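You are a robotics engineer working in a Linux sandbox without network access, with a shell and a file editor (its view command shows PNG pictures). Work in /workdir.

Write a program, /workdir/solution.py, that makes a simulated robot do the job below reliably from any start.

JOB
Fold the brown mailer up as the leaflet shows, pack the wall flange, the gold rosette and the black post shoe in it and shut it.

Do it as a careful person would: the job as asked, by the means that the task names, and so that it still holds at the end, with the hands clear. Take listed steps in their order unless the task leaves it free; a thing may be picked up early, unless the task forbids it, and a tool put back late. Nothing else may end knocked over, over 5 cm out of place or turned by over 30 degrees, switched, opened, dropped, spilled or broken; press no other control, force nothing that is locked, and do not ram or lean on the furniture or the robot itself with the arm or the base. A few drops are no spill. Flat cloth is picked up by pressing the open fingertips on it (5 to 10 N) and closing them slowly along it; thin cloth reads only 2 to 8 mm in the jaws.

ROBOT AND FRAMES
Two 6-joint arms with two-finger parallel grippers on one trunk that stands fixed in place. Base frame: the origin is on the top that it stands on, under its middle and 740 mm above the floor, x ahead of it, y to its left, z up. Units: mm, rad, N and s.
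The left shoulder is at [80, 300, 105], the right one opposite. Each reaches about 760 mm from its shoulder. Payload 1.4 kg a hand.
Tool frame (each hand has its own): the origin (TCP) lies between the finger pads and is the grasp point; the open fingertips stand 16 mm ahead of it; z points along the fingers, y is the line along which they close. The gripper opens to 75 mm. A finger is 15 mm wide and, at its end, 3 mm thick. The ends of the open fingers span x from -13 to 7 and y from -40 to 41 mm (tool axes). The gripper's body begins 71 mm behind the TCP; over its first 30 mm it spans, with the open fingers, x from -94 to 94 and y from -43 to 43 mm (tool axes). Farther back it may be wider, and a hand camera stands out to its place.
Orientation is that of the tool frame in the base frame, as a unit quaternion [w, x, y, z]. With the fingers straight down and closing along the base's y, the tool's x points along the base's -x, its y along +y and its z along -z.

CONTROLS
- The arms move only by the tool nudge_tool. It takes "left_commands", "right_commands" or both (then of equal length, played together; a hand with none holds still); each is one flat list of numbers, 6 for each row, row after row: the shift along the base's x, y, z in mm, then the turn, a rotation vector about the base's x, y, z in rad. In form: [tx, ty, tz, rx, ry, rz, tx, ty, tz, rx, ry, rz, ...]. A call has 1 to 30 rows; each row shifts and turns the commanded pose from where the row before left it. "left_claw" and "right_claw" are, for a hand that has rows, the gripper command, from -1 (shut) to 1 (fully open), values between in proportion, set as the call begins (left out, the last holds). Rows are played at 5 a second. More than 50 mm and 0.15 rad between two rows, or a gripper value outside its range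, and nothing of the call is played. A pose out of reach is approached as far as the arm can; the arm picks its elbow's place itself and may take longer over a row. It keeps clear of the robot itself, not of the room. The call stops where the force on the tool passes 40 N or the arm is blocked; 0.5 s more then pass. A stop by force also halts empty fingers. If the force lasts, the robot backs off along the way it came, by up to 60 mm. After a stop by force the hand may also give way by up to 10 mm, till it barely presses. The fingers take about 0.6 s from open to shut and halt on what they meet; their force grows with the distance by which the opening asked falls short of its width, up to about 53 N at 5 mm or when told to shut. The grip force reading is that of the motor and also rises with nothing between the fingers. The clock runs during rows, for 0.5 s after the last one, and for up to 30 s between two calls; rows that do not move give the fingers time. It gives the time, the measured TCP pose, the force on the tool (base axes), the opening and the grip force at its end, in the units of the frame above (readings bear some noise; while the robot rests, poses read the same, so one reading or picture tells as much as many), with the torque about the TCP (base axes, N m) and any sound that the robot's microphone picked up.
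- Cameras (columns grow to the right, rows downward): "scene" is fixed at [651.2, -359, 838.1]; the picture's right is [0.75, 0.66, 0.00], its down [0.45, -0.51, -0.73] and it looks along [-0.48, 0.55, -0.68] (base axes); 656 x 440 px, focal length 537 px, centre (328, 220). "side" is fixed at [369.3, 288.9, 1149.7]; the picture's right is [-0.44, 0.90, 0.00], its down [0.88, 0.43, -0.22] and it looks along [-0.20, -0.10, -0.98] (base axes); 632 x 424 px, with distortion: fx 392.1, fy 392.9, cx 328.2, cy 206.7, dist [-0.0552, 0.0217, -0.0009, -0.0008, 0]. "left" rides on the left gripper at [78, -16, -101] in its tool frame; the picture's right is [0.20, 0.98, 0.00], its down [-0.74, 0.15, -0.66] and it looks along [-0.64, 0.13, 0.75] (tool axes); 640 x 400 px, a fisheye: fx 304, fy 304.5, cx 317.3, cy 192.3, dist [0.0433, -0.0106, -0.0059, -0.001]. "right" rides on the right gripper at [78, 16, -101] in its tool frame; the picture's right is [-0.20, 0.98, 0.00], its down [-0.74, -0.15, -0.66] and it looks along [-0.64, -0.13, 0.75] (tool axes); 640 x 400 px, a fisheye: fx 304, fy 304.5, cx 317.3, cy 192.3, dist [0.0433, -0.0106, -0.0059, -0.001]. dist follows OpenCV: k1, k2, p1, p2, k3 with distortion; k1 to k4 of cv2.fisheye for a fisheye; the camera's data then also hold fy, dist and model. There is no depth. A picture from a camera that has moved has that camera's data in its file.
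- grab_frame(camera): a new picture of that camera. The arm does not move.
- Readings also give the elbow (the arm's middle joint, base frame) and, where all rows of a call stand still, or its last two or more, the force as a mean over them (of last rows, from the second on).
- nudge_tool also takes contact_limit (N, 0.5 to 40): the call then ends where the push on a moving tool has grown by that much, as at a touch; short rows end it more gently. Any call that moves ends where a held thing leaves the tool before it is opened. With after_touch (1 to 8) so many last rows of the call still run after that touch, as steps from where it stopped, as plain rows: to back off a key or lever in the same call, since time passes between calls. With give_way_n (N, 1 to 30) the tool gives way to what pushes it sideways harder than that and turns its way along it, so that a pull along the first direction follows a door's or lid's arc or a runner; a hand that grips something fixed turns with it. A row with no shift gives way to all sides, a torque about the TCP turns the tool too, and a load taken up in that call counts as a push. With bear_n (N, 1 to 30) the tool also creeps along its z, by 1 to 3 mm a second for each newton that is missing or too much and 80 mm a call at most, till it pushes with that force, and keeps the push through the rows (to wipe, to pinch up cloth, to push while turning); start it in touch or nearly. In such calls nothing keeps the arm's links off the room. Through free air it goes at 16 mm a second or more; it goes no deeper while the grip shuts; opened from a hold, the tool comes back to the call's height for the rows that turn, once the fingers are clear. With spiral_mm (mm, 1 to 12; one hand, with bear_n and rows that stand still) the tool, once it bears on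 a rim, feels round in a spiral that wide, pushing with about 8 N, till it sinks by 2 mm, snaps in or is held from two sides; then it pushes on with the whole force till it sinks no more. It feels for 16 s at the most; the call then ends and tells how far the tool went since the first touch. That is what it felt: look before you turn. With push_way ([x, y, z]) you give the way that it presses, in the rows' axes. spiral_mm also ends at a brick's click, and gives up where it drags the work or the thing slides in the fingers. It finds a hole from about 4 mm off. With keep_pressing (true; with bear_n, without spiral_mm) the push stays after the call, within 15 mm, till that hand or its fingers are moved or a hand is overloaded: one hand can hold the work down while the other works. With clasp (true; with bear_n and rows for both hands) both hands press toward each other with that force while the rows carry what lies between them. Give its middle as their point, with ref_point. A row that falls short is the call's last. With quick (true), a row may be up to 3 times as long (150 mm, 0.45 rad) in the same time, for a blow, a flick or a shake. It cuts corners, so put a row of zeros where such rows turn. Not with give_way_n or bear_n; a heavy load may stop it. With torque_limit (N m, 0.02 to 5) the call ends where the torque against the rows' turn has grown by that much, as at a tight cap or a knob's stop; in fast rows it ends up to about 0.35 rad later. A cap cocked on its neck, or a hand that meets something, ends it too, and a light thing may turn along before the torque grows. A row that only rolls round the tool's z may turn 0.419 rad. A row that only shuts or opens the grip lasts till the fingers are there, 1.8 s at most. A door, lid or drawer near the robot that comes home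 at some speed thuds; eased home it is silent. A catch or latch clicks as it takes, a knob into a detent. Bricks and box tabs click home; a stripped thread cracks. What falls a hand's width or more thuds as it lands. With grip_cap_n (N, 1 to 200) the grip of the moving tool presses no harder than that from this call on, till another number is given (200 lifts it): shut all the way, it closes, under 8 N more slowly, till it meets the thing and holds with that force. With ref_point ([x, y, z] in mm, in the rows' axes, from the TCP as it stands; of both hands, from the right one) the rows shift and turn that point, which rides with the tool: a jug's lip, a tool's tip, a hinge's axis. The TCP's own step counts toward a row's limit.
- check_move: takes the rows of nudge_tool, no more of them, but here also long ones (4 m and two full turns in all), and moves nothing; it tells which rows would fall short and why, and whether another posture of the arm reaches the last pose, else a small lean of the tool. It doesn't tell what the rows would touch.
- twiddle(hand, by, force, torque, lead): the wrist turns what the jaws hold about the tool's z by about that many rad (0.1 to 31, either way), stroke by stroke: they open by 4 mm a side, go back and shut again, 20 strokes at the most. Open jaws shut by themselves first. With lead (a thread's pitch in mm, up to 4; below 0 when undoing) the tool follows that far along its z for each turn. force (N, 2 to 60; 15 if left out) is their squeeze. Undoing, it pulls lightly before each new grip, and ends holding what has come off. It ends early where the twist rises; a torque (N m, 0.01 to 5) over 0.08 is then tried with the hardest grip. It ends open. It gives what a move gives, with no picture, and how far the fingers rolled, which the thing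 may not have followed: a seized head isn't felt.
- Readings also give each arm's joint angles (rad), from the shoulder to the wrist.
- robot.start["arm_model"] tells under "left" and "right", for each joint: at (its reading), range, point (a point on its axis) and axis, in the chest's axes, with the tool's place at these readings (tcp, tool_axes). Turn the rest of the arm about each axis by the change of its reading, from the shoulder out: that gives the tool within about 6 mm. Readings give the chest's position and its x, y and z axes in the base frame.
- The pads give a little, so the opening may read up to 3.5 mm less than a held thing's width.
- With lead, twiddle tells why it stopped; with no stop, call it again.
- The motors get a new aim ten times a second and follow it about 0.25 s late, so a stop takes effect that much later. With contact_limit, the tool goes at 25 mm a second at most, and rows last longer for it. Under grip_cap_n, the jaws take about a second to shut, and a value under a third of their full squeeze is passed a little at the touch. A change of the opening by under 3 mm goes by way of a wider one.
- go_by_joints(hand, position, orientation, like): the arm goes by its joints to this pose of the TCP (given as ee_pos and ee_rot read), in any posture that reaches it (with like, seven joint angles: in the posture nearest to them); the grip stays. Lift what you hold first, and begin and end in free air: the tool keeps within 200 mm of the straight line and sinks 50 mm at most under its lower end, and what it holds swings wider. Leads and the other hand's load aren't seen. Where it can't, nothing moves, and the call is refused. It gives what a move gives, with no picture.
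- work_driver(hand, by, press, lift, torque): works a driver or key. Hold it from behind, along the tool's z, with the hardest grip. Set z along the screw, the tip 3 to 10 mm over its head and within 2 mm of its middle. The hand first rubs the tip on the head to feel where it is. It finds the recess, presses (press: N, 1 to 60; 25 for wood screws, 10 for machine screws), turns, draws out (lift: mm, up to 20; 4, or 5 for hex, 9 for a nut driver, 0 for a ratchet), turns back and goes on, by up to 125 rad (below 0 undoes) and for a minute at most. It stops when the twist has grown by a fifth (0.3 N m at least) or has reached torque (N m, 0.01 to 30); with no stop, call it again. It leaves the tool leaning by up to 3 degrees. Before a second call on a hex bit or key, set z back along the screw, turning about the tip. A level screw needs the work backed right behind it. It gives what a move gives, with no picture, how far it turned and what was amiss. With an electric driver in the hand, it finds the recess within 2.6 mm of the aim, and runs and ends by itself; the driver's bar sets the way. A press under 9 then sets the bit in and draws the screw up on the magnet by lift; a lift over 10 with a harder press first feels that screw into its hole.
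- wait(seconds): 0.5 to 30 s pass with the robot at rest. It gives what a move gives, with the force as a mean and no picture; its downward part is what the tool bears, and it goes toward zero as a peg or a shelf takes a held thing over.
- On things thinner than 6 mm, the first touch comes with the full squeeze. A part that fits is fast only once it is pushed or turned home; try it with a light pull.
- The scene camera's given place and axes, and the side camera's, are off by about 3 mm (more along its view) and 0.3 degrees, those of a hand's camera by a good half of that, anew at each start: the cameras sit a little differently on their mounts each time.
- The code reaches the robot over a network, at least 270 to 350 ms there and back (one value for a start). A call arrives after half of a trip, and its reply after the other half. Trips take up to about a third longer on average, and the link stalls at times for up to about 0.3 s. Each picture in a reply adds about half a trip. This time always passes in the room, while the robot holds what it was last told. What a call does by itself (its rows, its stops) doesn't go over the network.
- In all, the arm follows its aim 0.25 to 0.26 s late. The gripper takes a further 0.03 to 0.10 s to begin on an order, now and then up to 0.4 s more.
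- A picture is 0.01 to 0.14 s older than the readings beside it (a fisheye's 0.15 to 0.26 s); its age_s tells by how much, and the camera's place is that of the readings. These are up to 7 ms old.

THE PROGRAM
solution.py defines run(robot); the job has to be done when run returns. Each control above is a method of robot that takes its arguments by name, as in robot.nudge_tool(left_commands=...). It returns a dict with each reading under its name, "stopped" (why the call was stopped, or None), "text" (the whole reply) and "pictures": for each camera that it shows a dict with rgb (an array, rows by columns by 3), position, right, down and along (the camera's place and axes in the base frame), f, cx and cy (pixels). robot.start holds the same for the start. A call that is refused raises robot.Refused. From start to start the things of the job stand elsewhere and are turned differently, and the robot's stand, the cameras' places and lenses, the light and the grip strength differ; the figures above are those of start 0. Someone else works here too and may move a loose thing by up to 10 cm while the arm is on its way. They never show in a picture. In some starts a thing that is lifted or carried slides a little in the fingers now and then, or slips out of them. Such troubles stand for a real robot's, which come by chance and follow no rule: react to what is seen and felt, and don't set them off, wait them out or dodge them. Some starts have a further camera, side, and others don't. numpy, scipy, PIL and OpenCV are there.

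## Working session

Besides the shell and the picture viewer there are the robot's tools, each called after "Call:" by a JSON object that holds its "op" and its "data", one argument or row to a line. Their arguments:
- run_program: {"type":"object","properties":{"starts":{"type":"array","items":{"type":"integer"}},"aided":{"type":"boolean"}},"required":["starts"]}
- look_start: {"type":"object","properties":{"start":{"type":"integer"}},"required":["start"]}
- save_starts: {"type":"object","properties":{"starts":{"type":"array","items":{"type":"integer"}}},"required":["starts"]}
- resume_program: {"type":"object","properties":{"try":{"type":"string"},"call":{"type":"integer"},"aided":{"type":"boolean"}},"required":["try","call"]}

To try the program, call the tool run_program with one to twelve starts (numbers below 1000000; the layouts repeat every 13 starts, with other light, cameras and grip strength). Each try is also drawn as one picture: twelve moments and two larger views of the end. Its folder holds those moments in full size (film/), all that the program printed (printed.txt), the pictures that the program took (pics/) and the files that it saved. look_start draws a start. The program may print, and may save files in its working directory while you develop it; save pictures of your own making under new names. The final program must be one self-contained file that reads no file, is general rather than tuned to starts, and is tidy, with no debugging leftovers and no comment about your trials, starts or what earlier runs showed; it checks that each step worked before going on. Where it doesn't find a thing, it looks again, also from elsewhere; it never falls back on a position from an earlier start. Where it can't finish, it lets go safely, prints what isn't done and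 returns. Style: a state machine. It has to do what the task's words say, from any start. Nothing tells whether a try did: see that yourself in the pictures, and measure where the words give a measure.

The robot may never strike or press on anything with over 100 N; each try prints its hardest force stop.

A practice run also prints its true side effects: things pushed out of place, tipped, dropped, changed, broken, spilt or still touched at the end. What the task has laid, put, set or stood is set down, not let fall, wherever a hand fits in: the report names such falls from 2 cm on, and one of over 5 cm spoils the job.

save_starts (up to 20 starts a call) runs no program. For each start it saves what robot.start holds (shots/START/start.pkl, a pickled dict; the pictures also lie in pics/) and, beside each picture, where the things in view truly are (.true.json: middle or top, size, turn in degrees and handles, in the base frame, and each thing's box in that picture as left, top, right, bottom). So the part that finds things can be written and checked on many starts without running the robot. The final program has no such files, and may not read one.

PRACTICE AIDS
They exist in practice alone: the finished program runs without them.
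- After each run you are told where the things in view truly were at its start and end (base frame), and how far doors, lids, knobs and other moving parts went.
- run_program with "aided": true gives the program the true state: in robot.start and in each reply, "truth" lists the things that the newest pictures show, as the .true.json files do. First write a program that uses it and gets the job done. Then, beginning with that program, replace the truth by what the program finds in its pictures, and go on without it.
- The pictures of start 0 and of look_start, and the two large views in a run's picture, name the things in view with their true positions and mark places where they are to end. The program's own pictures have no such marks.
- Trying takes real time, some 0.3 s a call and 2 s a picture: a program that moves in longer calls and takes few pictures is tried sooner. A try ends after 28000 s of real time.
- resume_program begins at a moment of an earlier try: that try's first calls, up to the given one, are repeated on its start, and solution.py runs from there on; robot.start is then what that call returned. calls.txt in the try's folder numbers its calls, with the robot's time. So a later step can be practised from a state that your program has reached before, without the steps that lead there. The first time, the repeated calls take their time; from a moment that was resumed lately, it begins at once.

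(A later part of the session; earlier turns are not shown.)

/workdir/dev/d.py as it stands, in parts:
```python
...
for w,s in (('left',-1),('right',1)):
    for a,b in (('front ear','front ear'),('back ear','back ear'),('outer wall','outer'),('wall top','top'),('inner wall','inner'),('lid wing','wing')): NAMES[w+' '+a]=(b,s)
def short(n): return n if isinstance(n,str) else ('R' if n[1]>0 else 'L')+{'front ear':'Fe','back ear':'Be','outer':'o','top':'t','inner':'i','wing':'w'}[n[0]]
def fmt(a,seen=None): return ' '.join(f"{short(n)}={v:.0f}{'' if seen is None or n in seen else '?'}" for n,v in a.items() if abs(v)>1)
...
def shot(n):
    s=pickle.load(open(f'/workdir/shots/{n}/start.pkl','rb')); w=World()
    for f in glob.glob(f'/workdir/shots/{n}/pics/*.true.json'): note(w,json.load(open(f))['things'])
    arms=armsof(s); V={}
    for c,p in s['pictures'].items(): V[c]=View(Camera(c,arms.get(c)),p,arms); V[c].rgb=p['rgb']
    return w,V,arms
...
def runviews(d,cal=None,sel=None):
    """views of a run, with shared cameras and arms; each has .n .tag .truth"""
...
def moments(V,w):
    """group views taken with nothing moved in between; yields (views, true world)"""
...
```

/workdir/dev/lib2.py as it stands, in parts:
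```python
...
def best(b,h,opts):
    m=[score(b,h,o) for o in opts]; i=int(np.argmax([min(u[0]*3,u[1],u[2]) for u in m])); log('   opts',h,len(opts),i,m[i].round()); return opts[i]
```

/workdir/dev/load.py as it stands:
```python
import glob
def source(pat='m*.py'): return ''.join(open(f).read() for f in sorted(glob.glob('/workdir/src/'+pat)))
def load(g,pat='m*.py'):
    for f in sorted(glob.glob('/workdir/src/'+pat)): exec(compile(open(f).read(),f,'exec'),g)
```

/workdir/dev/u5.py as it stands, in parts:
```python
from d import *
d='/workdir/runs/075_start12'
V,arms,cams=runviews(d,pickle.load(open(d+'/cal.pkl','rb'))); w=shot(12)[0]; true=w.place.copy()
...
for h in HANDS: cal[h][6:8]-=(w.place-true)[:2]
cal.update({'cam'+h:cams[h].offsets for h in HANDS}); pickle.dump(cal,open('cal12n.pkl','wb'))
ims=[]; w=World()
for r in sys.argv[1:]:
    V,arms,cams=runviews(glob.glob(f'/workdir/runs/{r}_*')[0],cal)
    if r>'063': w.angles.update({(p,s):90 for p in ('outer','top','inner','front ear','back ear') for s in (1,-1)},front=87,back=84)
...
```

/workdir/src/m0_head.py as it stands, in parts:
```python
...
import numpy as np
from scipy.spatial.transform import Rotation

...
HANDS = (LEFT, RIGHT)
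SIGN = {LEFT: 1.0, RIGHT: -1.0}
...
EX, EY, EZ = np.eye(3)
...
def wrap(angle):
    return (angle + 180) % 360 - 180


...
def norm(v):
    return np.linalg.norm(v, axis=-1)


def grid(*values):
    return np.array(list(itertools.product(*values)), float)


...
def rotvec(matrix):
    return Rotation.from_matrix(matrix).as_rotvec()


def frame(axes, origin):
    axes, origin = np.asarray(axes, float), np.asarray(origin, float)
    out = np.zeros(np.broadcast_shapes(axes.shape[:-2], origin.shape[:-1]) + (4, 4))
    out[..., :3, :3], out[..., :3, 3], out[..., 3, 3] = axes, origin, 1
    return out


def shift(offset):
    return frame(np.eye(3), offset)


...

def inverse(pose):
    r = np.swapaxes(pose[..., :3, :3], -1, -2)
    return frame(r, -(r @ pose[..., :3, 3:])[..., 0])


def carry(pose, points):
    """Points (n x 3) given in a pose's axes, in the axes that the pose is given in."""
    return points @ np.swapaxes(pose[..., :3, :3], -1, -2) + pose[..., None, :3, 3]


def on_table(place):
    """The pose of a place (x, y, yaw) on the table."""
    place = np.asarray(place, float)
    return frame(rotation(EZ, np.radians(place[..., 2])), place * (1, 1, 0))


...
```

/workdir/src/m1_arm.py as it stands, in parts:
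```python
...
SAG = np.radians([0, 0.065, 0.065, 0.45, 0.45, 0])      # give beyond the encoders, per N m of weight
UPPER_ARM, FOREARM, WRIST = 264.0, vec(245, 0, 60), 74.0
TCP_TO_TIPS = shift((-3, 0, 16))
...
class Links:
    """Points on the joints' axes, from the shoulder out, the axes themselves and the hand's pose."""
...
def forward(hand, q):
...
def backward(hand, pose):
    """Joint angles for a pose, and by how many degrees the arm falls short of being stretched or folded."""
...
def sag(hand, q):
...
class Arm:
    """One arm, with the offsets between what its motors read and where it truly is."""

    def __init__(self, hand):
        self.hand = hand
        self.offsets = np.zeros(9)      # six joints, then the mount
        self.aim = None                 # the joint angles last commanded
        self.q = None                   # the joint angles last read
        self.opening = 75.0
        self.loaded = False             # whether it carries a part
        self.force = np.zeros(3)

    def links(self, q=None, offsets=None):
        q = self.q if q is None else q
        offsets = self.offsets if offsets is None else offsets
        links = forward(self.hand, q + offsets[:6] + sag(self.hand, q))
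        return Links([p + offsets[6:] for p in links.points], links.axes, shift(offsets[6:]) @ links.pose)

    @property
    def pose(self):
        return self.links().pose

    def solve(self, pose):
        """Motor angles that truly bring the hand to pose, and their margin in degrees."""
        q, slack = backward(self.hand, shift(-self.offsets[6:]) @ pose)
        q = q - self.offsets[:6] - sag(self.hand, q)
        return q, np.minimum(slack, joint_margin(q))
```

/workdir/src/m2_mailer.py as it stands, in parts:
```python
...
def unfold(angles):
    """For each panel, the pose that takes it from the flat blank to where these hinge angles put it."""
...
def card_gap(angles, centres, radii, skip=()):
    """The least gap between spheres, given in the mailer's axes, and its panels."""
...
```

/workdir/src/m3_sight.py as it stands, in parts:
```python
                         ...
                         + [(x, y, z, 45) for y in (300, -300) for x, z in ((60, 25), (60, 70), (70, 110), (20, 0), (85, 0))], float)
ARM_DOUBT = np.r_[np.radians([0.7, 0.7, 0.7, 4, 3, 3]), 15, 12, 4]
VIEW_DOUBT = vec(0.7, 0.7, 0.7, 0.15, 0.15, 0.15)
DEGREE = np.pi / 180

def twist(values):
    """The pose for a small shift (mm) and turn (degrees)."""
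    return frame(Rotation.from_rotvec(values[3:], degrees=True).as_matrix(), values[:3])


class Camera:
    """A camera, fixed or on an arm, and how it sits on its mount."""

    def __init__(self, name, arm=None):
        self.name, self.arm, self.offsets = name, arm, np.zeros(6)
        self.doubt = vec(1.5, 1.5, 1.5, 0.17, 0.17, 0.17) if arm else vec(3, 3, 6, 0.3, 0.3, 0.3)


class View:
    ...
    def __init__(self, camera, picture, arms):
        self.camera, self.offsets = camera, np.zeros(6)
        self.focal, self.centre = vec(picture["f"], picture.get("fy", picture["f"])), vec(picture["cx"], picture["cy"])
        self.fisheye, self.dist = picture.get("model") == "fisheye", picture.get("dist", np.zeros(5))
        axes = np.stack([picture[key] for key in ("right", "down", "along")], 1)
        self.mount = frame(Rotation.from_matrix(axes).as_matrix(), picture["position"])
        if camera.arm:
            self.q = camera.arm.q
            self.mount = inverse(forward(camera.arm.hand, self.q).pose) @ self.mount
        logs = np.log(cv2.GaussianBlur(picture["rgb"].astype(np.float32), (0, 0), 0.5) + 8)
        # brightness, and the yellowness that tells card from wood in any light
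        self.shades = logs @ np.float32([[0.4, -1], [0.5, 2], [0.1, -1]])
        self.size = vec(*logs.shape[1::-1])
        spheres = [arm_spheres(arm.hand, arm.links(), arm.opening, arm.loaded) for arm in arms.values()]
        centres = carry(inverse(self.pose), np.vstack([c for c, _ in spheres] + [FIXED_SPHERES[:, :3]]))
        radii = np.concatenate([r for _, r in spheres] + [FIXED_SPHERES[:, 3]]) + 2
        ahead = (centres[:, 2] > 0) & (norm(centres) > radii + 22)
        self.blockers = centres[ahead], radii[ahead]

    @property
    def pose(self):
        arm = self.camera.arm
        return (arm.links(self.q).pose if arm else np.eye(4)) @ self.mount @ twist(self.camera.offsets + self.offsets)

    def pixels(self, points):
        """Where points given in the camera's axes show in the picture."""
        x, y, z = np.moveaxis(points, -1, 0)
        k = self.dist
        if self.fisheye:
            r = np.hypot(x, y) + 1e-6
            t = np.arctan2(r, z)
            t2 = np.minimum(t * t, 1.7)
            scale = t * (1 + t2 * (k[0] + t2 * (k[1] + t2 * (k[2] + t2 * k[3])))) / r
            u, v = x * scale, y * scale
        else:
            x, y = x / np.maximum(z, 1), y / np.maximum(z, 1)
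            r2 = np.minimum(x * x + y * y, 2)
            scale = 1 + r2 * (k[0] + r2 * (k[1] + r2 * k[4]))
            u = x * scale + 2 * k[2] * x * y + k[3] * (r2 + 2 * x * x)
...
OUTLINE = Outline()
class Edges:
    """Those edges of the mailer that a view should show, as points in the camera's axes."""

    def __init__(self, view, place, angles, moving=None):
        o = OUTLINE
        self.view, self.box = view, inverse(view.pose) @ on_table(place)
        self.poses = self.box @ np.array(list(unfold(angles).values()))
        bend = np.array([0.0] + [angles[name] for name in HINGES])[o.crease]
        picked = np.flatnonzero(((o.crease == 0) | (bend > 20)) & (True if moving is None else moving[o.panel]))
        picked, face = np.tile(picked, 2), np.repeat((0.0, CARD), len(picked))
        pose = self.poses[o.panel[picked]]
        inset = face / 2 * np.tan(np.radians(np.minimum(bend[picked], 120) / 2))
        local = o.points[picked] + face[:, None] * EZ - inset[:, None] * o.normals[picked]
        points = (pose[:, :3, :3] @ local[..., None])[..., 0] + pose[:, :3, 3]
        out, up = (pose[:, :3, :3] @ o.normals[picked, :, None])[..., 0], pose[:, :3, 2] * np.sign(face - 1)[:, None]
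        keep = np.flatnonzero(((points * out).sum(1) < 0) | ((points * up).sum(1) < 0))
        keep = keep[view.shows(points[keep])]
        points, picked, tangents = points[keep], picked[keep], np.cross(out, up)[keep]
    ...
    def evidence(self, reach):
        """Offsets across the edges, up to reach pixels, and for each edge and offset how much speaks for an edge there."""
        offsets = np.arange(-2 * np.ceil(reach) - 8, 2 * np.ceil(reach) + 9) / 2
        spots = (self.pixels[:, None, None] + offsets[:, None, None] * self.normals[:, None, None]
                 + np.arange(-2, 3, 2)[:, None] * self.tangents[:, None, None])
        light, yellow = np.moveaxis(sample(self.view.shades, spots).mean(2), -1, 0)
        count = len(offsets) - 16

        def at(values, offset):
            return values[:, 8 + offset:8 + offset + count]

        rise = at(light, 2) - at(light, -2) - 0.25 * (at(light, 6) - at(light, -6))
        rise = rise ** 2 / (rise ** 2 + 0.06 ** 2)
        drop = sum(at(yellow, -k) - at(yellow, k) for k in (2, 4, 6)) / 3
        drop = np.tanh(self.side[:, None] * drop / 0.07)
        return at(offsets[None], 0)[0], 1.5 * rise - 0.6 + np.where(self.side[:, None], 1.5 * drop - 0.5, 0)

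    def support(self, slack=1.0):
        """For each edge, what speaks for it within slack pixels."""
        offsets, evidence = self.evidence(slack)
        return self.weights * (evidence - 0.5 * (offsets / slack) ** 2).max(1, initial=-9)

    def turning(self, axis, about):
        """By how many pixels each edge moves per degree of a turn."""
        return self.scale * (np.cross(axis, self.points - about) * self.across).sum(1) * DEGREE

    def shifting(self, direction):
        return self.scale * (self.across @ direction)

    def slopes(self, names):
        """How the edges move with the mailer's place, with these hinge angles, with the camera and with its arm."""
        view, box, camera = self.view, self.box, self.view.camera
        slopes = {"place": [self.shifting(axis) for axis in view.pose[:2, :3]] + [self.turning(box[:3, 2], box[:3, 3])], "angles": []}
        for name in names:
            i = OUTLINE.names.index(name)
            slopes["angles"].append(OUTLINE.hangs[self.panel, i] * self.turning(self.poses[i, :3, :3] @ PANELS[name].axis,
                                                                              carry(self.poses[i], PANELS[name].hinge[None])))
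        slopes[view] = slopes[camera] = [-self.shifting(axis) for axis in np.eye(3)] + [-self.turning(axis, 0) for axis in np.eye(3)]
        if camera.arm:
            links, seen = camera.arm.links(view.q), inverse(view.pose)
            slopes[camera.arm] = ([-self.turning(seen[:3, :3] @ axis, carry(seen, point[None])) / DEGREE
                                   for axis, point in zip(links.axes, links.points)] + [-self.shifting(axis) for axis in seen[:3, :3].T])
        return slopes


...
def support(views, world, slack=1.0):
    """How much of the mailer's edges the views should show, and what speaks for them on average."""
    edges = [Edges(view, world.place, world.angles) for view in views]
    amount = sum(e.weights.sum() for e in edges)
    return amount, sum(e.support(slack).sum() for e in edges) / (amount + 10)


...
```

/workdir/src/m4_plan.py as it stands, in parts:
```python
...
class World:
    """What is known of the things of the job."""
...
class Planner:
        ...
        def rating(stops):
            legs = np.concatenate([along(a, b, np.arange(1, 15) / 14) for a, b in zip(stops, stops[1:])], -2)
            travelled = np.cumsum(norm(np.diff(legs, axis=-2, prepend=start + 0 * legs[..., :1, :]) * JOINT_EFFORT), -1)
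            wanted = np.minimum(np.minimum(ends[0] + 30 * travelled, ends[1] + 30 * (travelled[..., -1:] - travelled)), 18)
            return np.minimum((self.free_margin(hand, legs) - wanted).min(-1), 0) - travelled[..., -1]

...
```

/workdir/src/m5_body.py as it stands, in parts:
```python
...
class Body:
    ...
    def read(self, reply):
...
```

View /workdir/v/a.png

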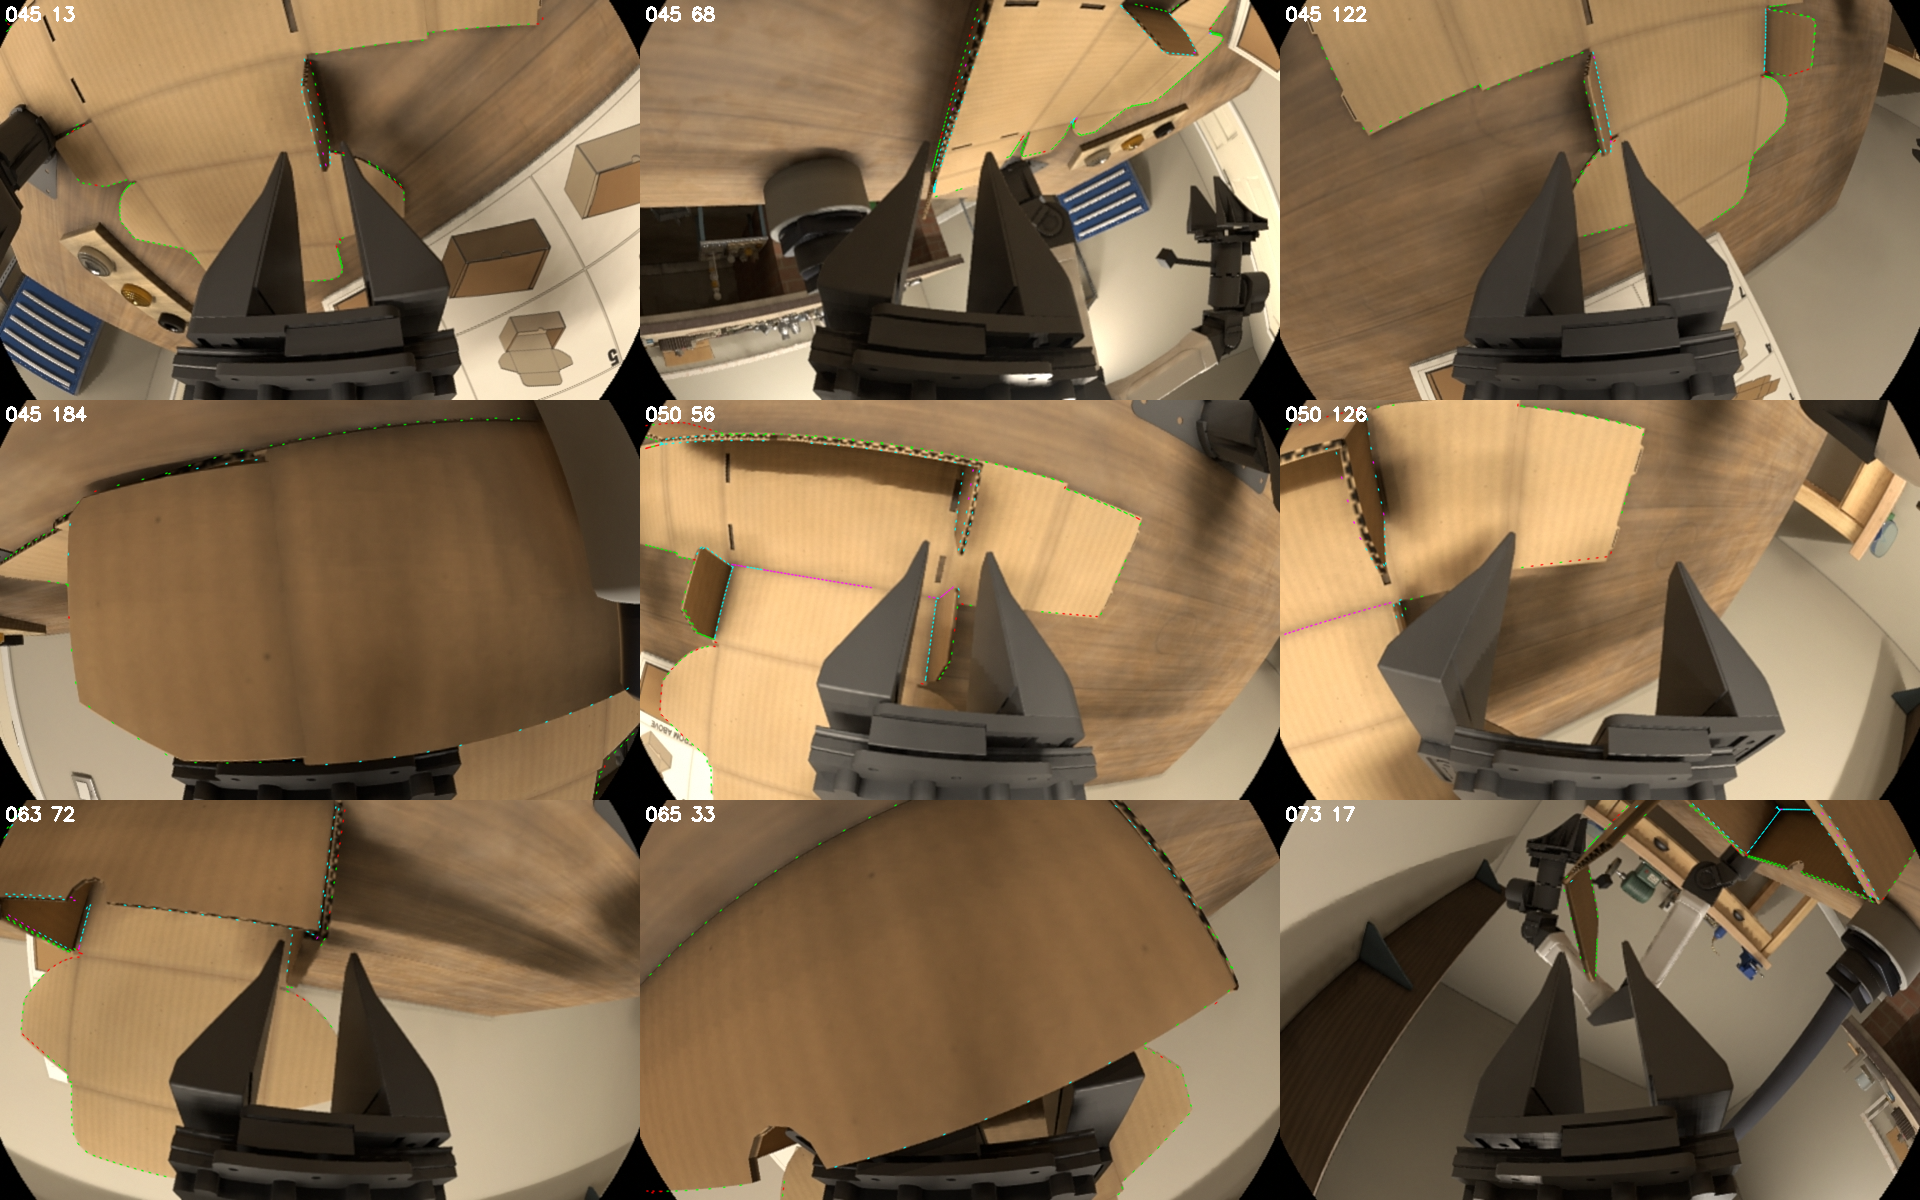

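```bash
cd /workdir; cat > dev/u6.py <<'E'
from d import *
import d as D_
from scipy.optimize import least_squares
cal=pickle.load(open('cal12n.pkl','rb'))
M={h:[] for h in HANDS}
def meas(v,t,tag):
    e=replace(t,place=t.place.copy(),angles=dict(t.angles)); D={n:1.5 for n in HINGES}; D['place']=(.01,.01,.01)
    D_.VIEW_DOUBT[:]=(6,6,3,1,1,1); v.offsets[:]=0
    fit([v],e,D,(6,4,2,1,.8)); a,s=support([v],e)
    if a<80 or s<.4: return
    E=Edges(v,e.place,e.angles); S=E.slopes(HINGES); J=np.c_[np.array(S[v]).T,np.array(S['angles']).T,np.array(S['place']).T]; wt=.15*(E.support()>.2)
    H=J.T@(J*wt[:,None])+np.diag(np.r_[[1e-3]*6,[1/1.5**2]*len(HINGES),1/.4**2,1/.4**2,1/.3**2]); C=np.linalg.inv(H)[:6,:6]+np.diag([.3,.3,.3,.05,.05,.05])**2
    M[v.camera.name].append((tag,v.q,v.mount,v.pose,np.linalg.cholesky(np.linalg.inv(C)).T,v.n))
V,arms,cams=runviews('/workdir/runs/075_start12',cal); w=shot(12)[0]; w.place[2]+=.3
for v in V:
    if v.camera.arm and v.tag!='parts': meas(v,w,'s')
w=World()
for r in ['045','050','063','065','073']:
    V,arms,cams=runviews(glob.glob(f'/workdir/runs/{r}_*')[0],cal)
    if r>'063': w.angles.update({(p,s):90 for p in ('outer','top','inner','front ear','back ear') for s in (1,-1)},front=87,back=84)
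    for g,t,seen in moments(V,w):
        for v in g:
            if v.camera.arm and v.tag!='p' and 'base' in seen: meas(v,t,r)
pickle.dump(M,open('meas12.pkl','wb'))
E
cat > dev/u7.py <<'E'
from d import *
from scipy.optimize import least_squares
M=pickle.load(open('meas12.pkl','rb'))
def pose(h,q,mount,x):
    S=sag(h,q)*(1+x[15:21]); q2=q+x[:6]+S+x[24:30]*(q-np.array([.3,.3,1.7,1,1.5,0]))
    return shift(x[6:9])@twist(np.r_[0,0,0,x[21:24]])@forward(h,q2).pose@mount@twist(x[9:15])
base=np.r_[ARM_DOUBT,1.5,1.5,1.5,.17,.17,.17]
for name,ex in (('base',[1e-6]*15),('sag',[1]*6+[1e-6]*9),('tilt',[1e-6]*6+[.5]*3+[1e-6]*6),('gain',[1e-6]*9+[.01]*6),('all',[1]*6+[.5]*3+[.01]*6)):
  for h in HANDS:
    sig=np.r_[base,ex]
    def err(x,m):
        E=inverse(m[3])@pose(h,m[1],m[2],x); return np.r_[E[:3,3],np.degrees(rotvec(E[:3,:3]))]
    def res(x): return np.r_[np.concatenate([m[4]@err(x*sig,m) for m in M[h]]),x]
    r=least_squares(res,np.zeros(30),loss='soft_l1'); x=r.x*sig
    tip=np.array([(pose(h,m[1],m[2],x)@inverse(m[2])-m[3]@inverse(m[2]))[:3,3] for m in M[h]])
    print(name,h,len(M[h]),round(r.cost,1),np.degrees(x[:6]),x[6:15],x[15:24].round(2).tolist(),(100*x[24:]).round(1),'tip rms',np.sqrt((tip**2).mean(0)))
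    if name=='base' and h==LEFT:
        for m,t in zip(M[h],tip): print('   ',m[0],m[5],np.degrees(m[1]).round(),t,err(x,m)[3:].round(1))
E
cd dev; python3 u6.py; python3 u7.py
```

```text
base left 34 115.0 [-0.5  0.6 -0.5  0.6 -1.7  2.4] [ 3.1  4.4  1.6  0.5 -2.   0.3 -0.3 -0.1 -0.1] [-0.0, 0.0, 0.0, -0.0, -0.0, 0.0, 0.0, -0.0, 0.0] [ 0.  0. -0. -0. -0. -0.] tip rms [2.4 0.9 1.6]
    s 5 [  8.  15. 111.  68.  21.  60.] [2.9 0.9 0.6] [ 0.1  0.8 -0.4]
    s 9 [ 12. -55. 155.  41.  31. 111.] [4.2 1.5 1.4] [-0.2  1.1 -0.3]
    s 12 [ 13. -46. 124.  79.  38.  92.] [ 5.  -0.5  3. ] [-0.3  1.  -0.1]
    s 16 [ 12.  -6. 146.  37.  20.  84.] [4.1 1.1 1.3] [ 0.1  0.7 -0.4]
    s 20 [  1.  -1. 130.  82.  20.  21.] [2.3 1.5 1.9] [ 0.3  0.6 -0.6]
    045 17 [62. 33. 68. 62. 92. 18.] [ 2.2  0.5 -2.8] [ 0.3 -0.5 -0.7]
    045 25 [57. 41. 54. 69. 88.  2.] [ 2.  -0.3 -2.4] [ 0.3 -1.2 -0.5]
    045 58 [ 60. -30. 151.  20.  66. -84.] [1.3 2.  2.3] [-1.3 -0.5 -0.6]
    045 68 [ 60. -20. 134.  34.  66. -85.] [2.8 0.6 1.2] [-1.2 -0.1 -0.6]
    045 89 [56. 40. 59. 66. 88.  3.] [ 1.   0.8 -3. ] [ 0.3 -0.5 -1. ]
    045 97 [ 56. -13. 125.  54.  98.  50.] [ 1.1  0.5 -0.6] [ 0.5 -0.5 -0.2]
    045 100 [ 46.  -1. 114.  61.  86.  40.] [ 1.2  1.  -1. ] [ 0.7 -0.5 -0.2]
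    045 108 [ 41. -15. 128.  61.  86.  47.] [ 1.4  0.6 -0.4] [ 0.7 -0.1 -0.3]
    045 128 [63. 38. 63. 80. 92. 69.] [ 2.2 -0.5 -0.9] [ 0.2  0.3 -0. ]
    045 138 [62. 30. 75. 73. 90. 67.] [ 0.2 -1.6 -1.6] [0.5 0.  0.7]
    045 142 [ 33.  13. 106.  80.  75.  36.] [ 2.4 -0.2  0.5] [ 0.7 -0.   0.9]
    045 146 [30. 14. 96. 87. 75. 34.] [ 2.1  0.3 -0.9] [ 0.4 -0.2  0.6]
    050 6 [89. 12. 93. 58. 93.  5.] [ 0.6 -0.4  1.6] [-0.8 -0.6 -0.4]
    050 14 [ 74.  19.  86.  60.  86. -18.] [1.2 2.5 0.9] [-0.7 -1.  -0.3]
    050 23 [ 66. -18. 123.  64.  92. -13.] [-1.3  0.8  1.3] [-0.1 -0.3 -0.4]
    050 34 [ 61. -12. 119.  69.  86. -77.] [ 0.8 -0.2  0.1] [-1.5 -0.3 -0.8]
    050 56 [ 45.  10. 101.  77.  83.  42.] [ 0.3 -0.4  0.4] [0.4 0.3 0. ]
    050 74 [ 30. -10. 124.  65.  91.  29.] [-2.3  0.   0.9] [ 0.1  0.4 -0.1]
    050 94 [ 17. -18. 129.  68.  91.  61.] [-1.  -1.  -2.7] [-0.1  1.1 -0.2]
    050 116 [ 23. -13. 129.  63.  91.  23.] [-2.6 -0.1  1.1] [ 0.2 -0.3  0. ]
    063 40 [ 77. -18. 132.  51. 135.  69.] [ 1.1 -0.4  0.5] [ 0.2  0.2 -0.1]
    063 53 [-26.   6. 126.  69.  50. -34.] [-0.8  1.4  0.5] [0.5 0.6 0.1]
    063 72 [ 79. -15. 128.  59. 130.  77.] [ 6.4 -0.3 -0.4] [ 0.4 -0.7 -0. ]
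    073 41 [  -6.   -6.  115.   83.   26. -102.] [ 0.1  0.1 -2.8] [-0.2  0.3 -0.7]
    073 55 [ 58. -61. 144.  39. 110.  14.] [ 1.6  1.  -2.6] [ 0.7  0.1 -0.1]
    073 62 [ -4.  -0. 120.  77.  39.  51.] [ 3.6 -0.7 -0.3] [0.4 1.2 0.2]
    073 72 [ 10. -19. 122.  67.  58.  34.] [ 1.8 -0.3 -1.8] [ 0.4  0.3 -0.2]
    073 76 [ 10. -19. 122.  67.  58.  34.] [ 1.5 -0.3 -1.7] [ 0.4  0.3 -0.2]
    073 109 [ 69. -11. 111.  45.  86.  -9.] [ 1.   0.1 -0.9] [ 0.2  0.5 -0. ]
base right 43 106.9 [ 0.5  0.1 -0.3 -0.9  1.9  3.2] [-3.7 -0.2  1.8  0.8 -1.8  0.7 -0.5  0.1  0.1] [0.0, -0.0, -0.0, -0.0, 0.0, -0.0, 0.0, -0.0, -0.0] [-0.  0. -0.  0.  0. -0.] tip rms [1.3 1.  1.1]
sag left 34 112.6 [-0.5  0.4 -0.4  0.5 -1.6  2.4] [ 2.9  4.   1.6  0.4 -1.5  0.3 -0.3 -0.1 -0.1] [-0.0, 0.36, 0.47, 0.09, -0.54, -0.0, 0.0, -0.0, 0.0] [ 0.  0.  0. -0. -0. -0.] tip rms [2.2 1.  1.7]
sag right 43 102.7 [ 0.5  0.   0.2 -0.7  2.   3.2] [-3.5 -0.1 -0.2  0.9 -1.   0.1 -0.5  0.1  0.1] [-0.0, -0.07, -1.95, -0.04, -0.96, -0.0, -0.0, -0.0, -0.0] [ 0.  0. -0. -0.  0. -0.] tip rms [1.3 0.9 1.1]
tilt left 34 74.2 [-0.4  0.3 -0.1  0.3 -1.9  2.6] [ 4.5  4.8 -2.2  0.9 -0.8  0.5 -0.  -0.  -0.1] [-0.0, -0.0, -0.0, -0.0, 0.0, -0.0, 0.48, -0.89, 0.16] [ 0.  0. -0.  0. -0. -0.] tip rms [1.5 0.9 1.4]
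tilt right 43 77.5 [ 0.3  0.3 -0.3 -1.   1.9  3.3] [-4.2 -0.4 -0.7  1.  -0.2  0.9 -0.1  0.  -0. ] [-0.0, 0.0, -0.0, -0.0, 0.0, 0.0, 0.13, -0.85, 0.14] [ 0.  0. -0.  0. -0. -0.] tip rms [1.1 0.9 1.1]
gain left 34 107.7 [-0.6  0.4 -0.5  1.  -1.7  2.5] [ 3.8  3.2  0.5  0.7 -1.6  0.6 -0.2 -0.  -0.1] [0.0, -0.0, -0.0, -0.0, 0.0, -0.0, 0.0, -0.0, 0.0] [ 0.5  0.9  0.2 -0.4 -0.1 -0.2] tip rms [2.2 0.9 1.7]
gain right 43 101.2 [ 0.4  0.  -0.1 -1.1  2.   3.3] [-3.9  0.2  0.6  0.9 -0.4 -0.4 -0.3  0.1  0. ] [-0.0, 0.0, 0.0, 0.0, -0.0, -0.0, -0.0, -0.0, -0.0] [ 0.1  0.2  0.1  0.4  0.6 -0.2] tip rms [1.2 0.9 1.2]
all left 34 66.2 [-0.4  0.7 -0.1  0.8 -1.9  2.6] [ 5.4  4.2 -3.7  0.9 -0.4  1.1 -0.  -0.  -0.1] [-0.0, -0.91, -0.62, -0.33, -1.52, -0.0, 0.36, -1.02, 0.17] [ 0.3  1.  -0.1 -0.4 -0.6 -0.2] tip rms [1.5 0.8 1.2]
all right 43 74.7 [ 0.3  0.3  0.1 -0.7  1.8  3.3] [-3.9 -0.3 -2.4  1.   0.1  0.5 -0.1  0.   0. ] [-0.0, -0.29, -1.8, 0.04, 0.01, -0.0, 0.06, -0.81, 0.14] [ 0.   0.2  0.   0.   0.1 -0. ] tip rms [1.1 0.9 1.1]
```

```bash
cd /workdir; python3 - <<'E'
s=open('src/m1_arm.py').read()
s=s.replace("self.offsets = np.zeros(9)      # six joints, then the mount","self.offsets = np.zeros(12)     # six joints, then the mount's shift and turn")
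a=s.index("    def links(self, q=None"); b=s.index("    @property\n    def pose")
s=s[:a]+'''    @property
    def mount(self):
        base = shift((60, 300 * SIGN[self.hand], 105))
        return base @ twist(self.offsets[6:]) @ inverse(base)

    def links(self, q=None):
        q, mount = self.q if q is None else q, self.mount
        links = forward(self.hand, q + self.offsets[:6] + sag(self.hand, q))
        return Links([p @ mount[:3, :3].T + mount[:3, 3] for p in links.points], [a @ mount[:3, :3].T for a in links.axes],
                     mount @ links.pose)

'''+s[b:]
s=s.replace("backward(self.hand, shift(-self.offsets[6:]) @ pose)","backward(self.hand, inverse(self.mount) @ pose)")
s=s.replace('''where it truly is."""

''','''where it truly is."""
    doubt = np.r_[np.radians([0.6, 0.6, 0.6, 4, 3, 3]), 15, 12, 4, 0.6, 0.7, 0.1]
    drift = np.r_[np.radians([0.02, 0.02, 0.02, 0.08, 0.08, 0.08]), 0.3, 0.3, 0.3, 0, 0, 0]

''')
open('src/m1_arm.py','w').write(s)
s=open('src/m0_head.py').read()
s=s.replace('''def inverse(pose):''','''def twist(values):
    """The pose for a shift and a rotation vector, given as six numbers."""
    return frame(Rotation.from_rotvec(values[3:], degrees=True).as_matrix(), values[:3])


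def inverse(pose):''')
open('src/m0_head.py','w').write(s)

s=open('src/m3_sight.py').read()
a=s.index("def twist("); b=s.index("class Camera")
s=s[:a]+s[b:]
a=s.index("ARM_DOUBT ="); b=s.index("VIEW_DOUBT")
s=s[:a]+s[b:]
s=s.replace('''        # brightness, and the yellowness that tells card from wood in any light
        self.shades = logs @ np.float32([[0.4, -1], [0.5, 2], [0.1, -1]])''','''        # brightness, the yellowness that tells card from wood in any light, and the warmth that tells the parts from both
        self.shades = logs @ np.float32([[0.4, -1, 1], [0.5, 2, 0], [0.1, -1, -1]])''')
s=s.replace("light, yellow = np.moveaxis","light, yellow, _ = np.moveaxis")
s=s.replace("def __init__(self, view, place, angles, moving=None):","def __init__(self, view, place, angles, unsure=()):")
s=s.replace('''        picked = np.flatnonzero(((o.crease == 0) | (bend > 20)) & (True if moving is None else moving[o.panel]))
''','''        left_out = o.hangs[:, [o.names.index(name) for name in unsure]].any(1)
        picked = np.flatnonzero(((o.crease == 0) | (bend > 20)) & ~left_out[o.panel])
''')
a=s.index("    def slopes(self, names):")
s=s[:a]+'''    def slopes(self):
        """How the edges move with the mailer's place, with its hinge angles, with the camera and with its arm."""
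        view, box, camera, seen = self.view, self.box, self.view.camera, inverse(self.view.pose)
        slopes = {"place": [self.shifting(axis) for axis in seen[:3, :2].T] + [self.turning(box[:3, 2], box[:3, 3])]}
        for i, (name, pose) in enumerate(zip(HINGES, self.poses[1:]), 1):
            panel = PANELS[name]
            slopes[name] = [OUTLINE.hangs[self.panel, i] * self.turning(pose[:3, :3] @ panel.axis, carry(pose, panel.hinge[None]))]
        slopes[view] = slopes[camera] = [-self.shifting(axis) for axis in np.eye(3)] + [-self.turning(axis, 0) for axis in np.eye(3)]
        if camera.arm:
            links = camera.arm.links(view.q)
            points, axes = carry(seen, np.array(links.points)), np.array(links.axes) @ seen[:3, :3].T
            slopes[camera.arm] = ([-self.turning(axis, point) / DEGREE for axis, point in zip(axes, points)]
                                  + [-self.shifting(axis) for axis in seen[:3, :3].T]
                                  + [-self.turning(axis, points[0]) for axis in seen[:3, :3].T])
        return slopes


def rim_points(angles):
    """Points a little inside the mailer's cut edges, then as many a little outside, in its own axes."""
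    o = OUTLINE
    cut = np.flatnonzero(o.crease == 0)[::3]
    poses = np.array(list(unfold(angles).values()))[o.panel[cut]]
    inside, outside = (carry(poses, (o.points[cut] + away * o.normals[cut] + CARD / 2 * EZ)[:, None]) for away in (-12, 12))
    free = card_gap(angles, outside, 0) > 6
    return np.vstack([inside[free, 0], outside[free, 0]])


def cardness(views, places, points):
    """How well rim points, set at each of these places, part what looks like card in the views from what does not."""
    return np.concatenate([sum(view.cardness(carry(inverse(view.pose) @ on_table(batch), points)) for view in views)
                           for batch in np.array_split(places, len(places) // 2000 + 1)])


def spans_of(sizes, first=0):
    ends = first + np.cumsum(list(sizes.values()), dtype=int)
    return {key: np.arange(end - size, end) for (key, size), end in zip(sizes.items(), ends)}


class Tracker:
    """Estimates the mailer's place and hinge angles along with the offsets of arms and cameras, and how sure it is of them."""

    def __init__(self, world, cameras):
        self.world = world
        self.devices = cameras + [camera.arm for camera in cameras if camera.arm]
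        doubts = {"place": (20, 20, 6), **dict.fromkeys(HINGES, (0.3,)), **{device: device.doubt for device in self.devices}}
        self.spans = spans_of({key: len(doubt) for key, doubt in doubts.items()})
        self.covariance = np.diag(np.concatenate(list(doubts.values())) ** 2)
        self.state = np.zeros(len(self.covariance))

    @property
    def state(self):
        return np.concatenate([self.world.place, [self.world.angles[name] for name in HINGES]] + [d.offsets for d in self.devices])

    @state.setter
    def state(self, values):
        self.world.place = values[self.spans["place"]]
        self.world.angles.update({name: values[self.spans[name][0]] for name in HINGES})
        for device in self.devices:
            device.offsets = values[self.spans[device]]

    def loosen(self, doubts):
        for key, doubt in doubts.items():
            self.covariance[self.spans[key], self.spans[key]] += np.square(doubt)

    def doubt(self, key):
        return np.sqrt(self.covariance[self.spans[key], self.spans[key]].max())

    def edges(self, views, unsure=()):
        return [Edges(view, self.world.place, self.world.angles, unsure) for view in views]

    def support(self, views, slack=1.0, unsure=(), only=None):
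        """How much of the edges, or of those that turn with one crease, the views should show, and what speaks for them."""
        amount = total = 0.0
        for edges in self.edges(views, unsure):
            counted = 1 if only is None else OUTLINE.hangs[edges.panel, OUTLINE.names.index(only)]
            amount, total = amount + (counted * edges.weights).sum(), total + (counted * edges.support(slack)).sum()
        return amount, total

    def fit(self, views, blurs, unsure=()):
        """Adjust everything till the model's edges lie on those in the views; returns the covariance that is left."""
        size = len(self.covariance)
        spans = {**self.spans, **spans_of(dict.fromkeys(views, 6), size)}
        root = block_diag(np.linalg.cholesky(self.covariance), *[np.diag(VIEW_DOUBT)] * len(views))
        start, change = np.pad(self.state, (0, 6 * len(views))), np.zeros(len(root))
        for view in views:
            view.offsets = np.zeros(6)
        for blur in blurs:
            slopes, weights, evidence = [], [], []
            for edges in self.edges(views, unsure):
                slopes.append(np.zeros((len(edges.points), len(root))))
                for key, columns in edges.slopes().items():
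                    slopes[-1][:, spans[key]] = np.transpose(columns)
                offsets, speaks = edges.evidence(3 * blur + 2)
                weights.append(0.25 * edges.weights)
                evidence.append(speaks)
            slopes, weights, likely = np.vstack(slopes) @ root, np.concatenate(weights), np.exp(1.3 * np.vstack(evidence))
            step = np.zeros(len(root))
            for _ in range(6):
                away = offsets - (slopes @ step)[:, None]
                share = likely * np.exp(-0.5 * (away / blur) ** 2) + 1e-9
                share /= share.sum(1, keepdims=True)
                pull = (share * away).sum(1)
                sharp = np.clip(1 - ((share * away ** 2).sum(1) - pull ** 2) / blur ** 2, 0.1, 1)
                hessian = slopes.T @ (slopes * (weights * sharp / blur ** 2)[:, None]) + np.eye(len(root))
                step += np.linalg.solve(hessian, slopes.T @ (weights * pull / blur ** 2) - change - step)
            change += step
            values = start + root @ change
            self.state = values[:size]
            for view in views:
                view.offsets = values[spans[view]]
        return (root @ np.linalg.solve(hessian, root.T))[:size, :size]

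    def search(self, views, places, unsure=(), count=6):
        """Try the mailer at these places; the most card-like are fitted, and the best of those becomes its place."""
        scores, before, trials = cardness(views, places, rim_points(self.world.angles)), self.state, []
        for _ in range(count):
            self.world.place = best = places[scores.argmax()]
            scores[norm((places - best)[:, :2]) + 2 * np.abs(wrap(places[:, 2] - best[2])) < 30] = -np.inf
            self.fit(views, (12, 7, 4, 2), unsure)
            trials.append((self.support(views, 2, unsure)[1], self.world.place))
            self.state = before
        self.world.place = max(trials, key=lambda trial: trial[0])[1]

    def sweep(self, views, name, low, high, unsure):
        """Set a hinge to the angle in this range that the views speak for most, and near ties to what was expected."""
        expected, scores = self.world.angles[name], {}
        for self.world.angles[name] in np.arange(low, high + 1, 3.0):
            angle = self.world.angles[name]
            scores[angle] = self.support(views, 3, unsure)[1] - abs(angle - expected) / 15
        self.world.angles[name] = max(scores, key=scores.get)

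    def update(self, views, ranges, places=None):
        """Take the views in, with some hinges anywhere in their ranges; tells whether the model fits them.

        If it does not, nothing is changed."""
        before, unsure = self.state, [name for name in HINGES if name in ranges]
        if places is not None:
            self.search(views, places, unsure)
        start = self.state
        self.fit(views, (12, 7, 4, 2), unsure)
        for name in list(unsure):
            unsure.remove(name)
            self.sweep(views, name, *ranges[name], unsure)
        start[:3 + len(HINGES)] = self.state[:3 + len(HINGES)]
        self.state = start
        covariance = self.fit(views, (6, 3, 1.5, 1))
        self.rating = [self.support(views, 1.5, only=name) for name in (None, *ranges)]
        if all(total > 0.3 * amount + least for (amount, total), least in zip(self.rating, [10] + [2] * len(ranges))):
            self.covariance = covariance
            return True
        self.state = before
        return False

    def align_wrist(self, view):
        """A first guess of a wrist's offsets, from a view of the mailer by its camera."""
        arm, points = view.camera.arm, carry(self.world.pose, rim_points(self.world.angles))
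        offsets = np.pad(np.radians(grid(*[np.arange(-12, 12.1, 1.5)] * 3)), ((0, 0), (3, 6)))
        poses = forward(arm.hand, view.q + offsets[:, :6] + sag(arm.hand, view.q)).pose
        arm.offsets = offsets[view.cardness(carry(inverse(poses @ view.mount), points)).argmax()]
'''
open('src/m3_sight.py','w').write(s)
s=open('src/m0_head.py').read()
s=s.replace("from scipy.spatial","from scipy.linalg import block_diag\nfrom scipy.spatial")
open('src/m0_head.py','w').write(s)
E
cat > dev/u8.py <<'E'
from d import *
G=grid(range(40,300,16),range(-330,331,16),range(0,360,6))
for n in (0,3,8,12):
    d=f'/workdir/runs/075_start{n}'
    V,arms,cams=runviews(d); w=World(); true=shot(n)[0].place; T=Tracker(w,list(cams.values()))
    t=time.time(); print(n,T.update(V[:2],{},G),w.place-true,np.array(T.rating))
    first=set()
    for v in V[2:]:
        if v.tag=='parts': continue
        if v.camera.name not in first: T.align_wrist(v); first.add(v.camera.name)
        ok=T.update([v],{}); print('  ',ok,np.array(T.rating[0]),end='')
    print('\n  ',w.place-true,time.time()-t)
    for h in HANDS: print(' ',h,np.degrees(arms[h].offsets[:6]),arms[h].offsets[6:],cams[h].offsets)
w0=World()
for r in ['045','050','063','065','073']:
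    V,arms2,cams2=runviews(glob.glob(f'/workdir/runs/{r}_*')[0],{h:arms[h].offsets for h in HANDS})
    if r>'063': w0.angles.update({(p,s):90 for p in ('outer','top','inner','front ear','back ear') for s in (1,-1)},front=87,back=84)
    for g,t,seen in moments(V,w0):
        for v in g: v.camera=cams[v.camera.name]
        g=[v for v in g if v.camera.arm]
        if not g or g[0].tag=='p': continue
        if g[0].tag!='c' or r!=last: w.place=t.place+np.random.normal(0,1,3)*(4,4,1.5); w.angles.update(t.angles); T.loosen({'place':(6,6,3),**dict.fromkeys(HINGES,2)})
        else: T.loosen({'place':(1,1,.3)})
        last=r
        T.loosen({v.camera.arm:Arm.drift for v in g})
        ok=T.update(g,{}); print(r,g[0].n,''.join(v.camera.name[0] for v in g),g[0].tag,ok,np.array(T.rating[0]).round(),w.place-t.place-(0,0,360*round((w.place-t.place)[2]/360)),fmt({n:w.angles[n]-t.angles[n] for n in HINGES if abs(w.angles[n]-t.angles[n])>3}))
for h in HANDS: print(' ',h,np.degrees(arms[h].offsets[:6]),arms[h].offsets[6:],cams[h].offsets)
E
cd dev; python3 u8.py
```

```text
0 True [-1.8 -2.6  0.5] [[459.8 382.4]]
   True [114.5  74.7]   True [70.5 45.8]   True [116.6  81.7]   True [86.4 60.2]   True [100.6  65.8]   True [156.  118.3]   True [125.9  93.1]   True [98.1 72. ]   True [134.6  96.3]   True [75.5 52.5]
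   [-0.8 -2.6  0.4] 6.450471639633179
  left [-0.1 -0.2 -0.  -2.4 -0.8 -1.1] [-9.4 -1.8 -1.3  0.3 -0.7  0. ] [-0.1  0.5  0.4 -0.1 -0.  -0. ]
  right [ 0.   0.  -0.1  0.8  0.6 -3.8] [ 4.7  2.3 -1.5 -0.  -0.3  0. ] [ 0.5 -0.1 -0.1  0.   0.   0. ]
3 True [-0.3  1.  -0.3] [[467.4 386.5]]
   True [107.6  80.4]   True [116.3  92.3]   True [61.4 45.5]   True [97.6 65.9]   True [84.2 61.6]   True [173.3 157.8]   True [170.7 150.5]   True [127.4 108.5]   True [149.9 129.2]   True [165.3 165.1]
   [-1.7  0.2 -0.1] 6.0172483921051025
  left [-0.1 -0.1  0.2 -0.3 -0.8  0.4] [ 0.5  1.8 -0.7  0.2 -0.6  0. ] [ 0.4 -0.6  0.1  0.  -0.  -0. ]
  right [-0.5  0.1  0.1 -0.1 -1.1  0.3] [-0.9  0.4 -0.9 -0.1 -0.8 -0. ] [-0.4  0.4  1.8 -0.1  0.1  0.1]
8 True [  5.   -2.1 360.3] [[404.5 364.2]]
   True [139.5 134.6]   True [135.4 122.2]   True [177.1 168.3]   True [129.  116.3]   True [171.4 155.4]   True [189.5 168.4]   True [160.  142.5]   True [176.8 163.9]   True [172.1 166.1]   True [176.3 165.7]
   [  9.8  -2.4 360.8] 4.965559482574463
  left [-0.  -0.1 -0.1 -0.8 -0.1  1.1] [ 3.7 -0.8  1.1 -0.  -0.8  0. ] [-0.1 -0.1 -0.1  0.   0.   0. ]
  right [-0.5 -1.2  0.2 -8.  -1.8 -1.9] [-20.5   1.1   1.8  -0.2  -0.2  -0. ] [ 1.1  0.3  0.9 -0.   0.1  0.1]
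12 True [  2.7   6.6 360.5] [[487.7 441.1]]
   True [200.6 180.3]   True [160.2 123.7]   True [188.1 146.1]   True [169.1 147.7]   True [171.6 143. ]   True [168.3 139.9]   True [134.3 105.5]   True [107.   88.4]   True [136.7 118.9]   True [93.4 68.9]
   [  1.6   3.3 360.2] 5.05090594291687
  left [-0.4 -0.1 -0.2  0.1 -1.7  2.6] [ 1.6  5.8 -0.3  0.2 -0.3  0. ] [ 0.1  0.8  0.5 -0.1 -0.  -0. ]
  right [ 0.3 -0.1  0.1 -1.1  1.7  3.3] [-2.6  3.6 -0.5 -0.  -0.7  0. ] [ 0.3  0.2  0.5 -0.1  0.   0. ]Traceback (most recent call last):
  File "/workdir/dev/u8.py", line 22, in <module>
    if g[0].tag!='c' or r!=last: w.place=t.place+np.random.normal(0,1,3)*(4,4,1.5); w.angles.update(t.angles); T.loosen({'place':(6,6,3),**dict.fromkeys(HINGES,2)})
                           ^^^^
NameError: name 'last' is not defined. Did you mean: 'list'?
```

```bash
cd /workdir; python3 - <<'E'
s=open('src/m1_arm.py').read()
s=s.replace("        return base @ twist(self.offsets[6:]) @ inverse(base)","        return base @ twist(self.offsets[6:] + TRUNK_LEAN) @ inverse(base)")
s=s.replace("UPPER_ARM, FOREARM","TRUNK_LEAN = vec(0, 0, 0, 0, -0.7, 0)\nUPPER_ARM, FOREARM",1)
s=s.replace("15, 12, 4, 0.6, 0.7, 0.1]","18, 12, 4, 0.5, 0.5, 0.1]")
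open('src/m1_arm.py','w').write(s)
E
cd dev; sed -i 's/^w0=World()/w0=World(); last=None/; s/for n in (0,3,8,12)/for n in (12,)/' u8.py; python3 u8.py | cut -c1-90 | paste - - | column -t -s$'\t' | cut -c1-170
```

```text
bash: column: command not found
```

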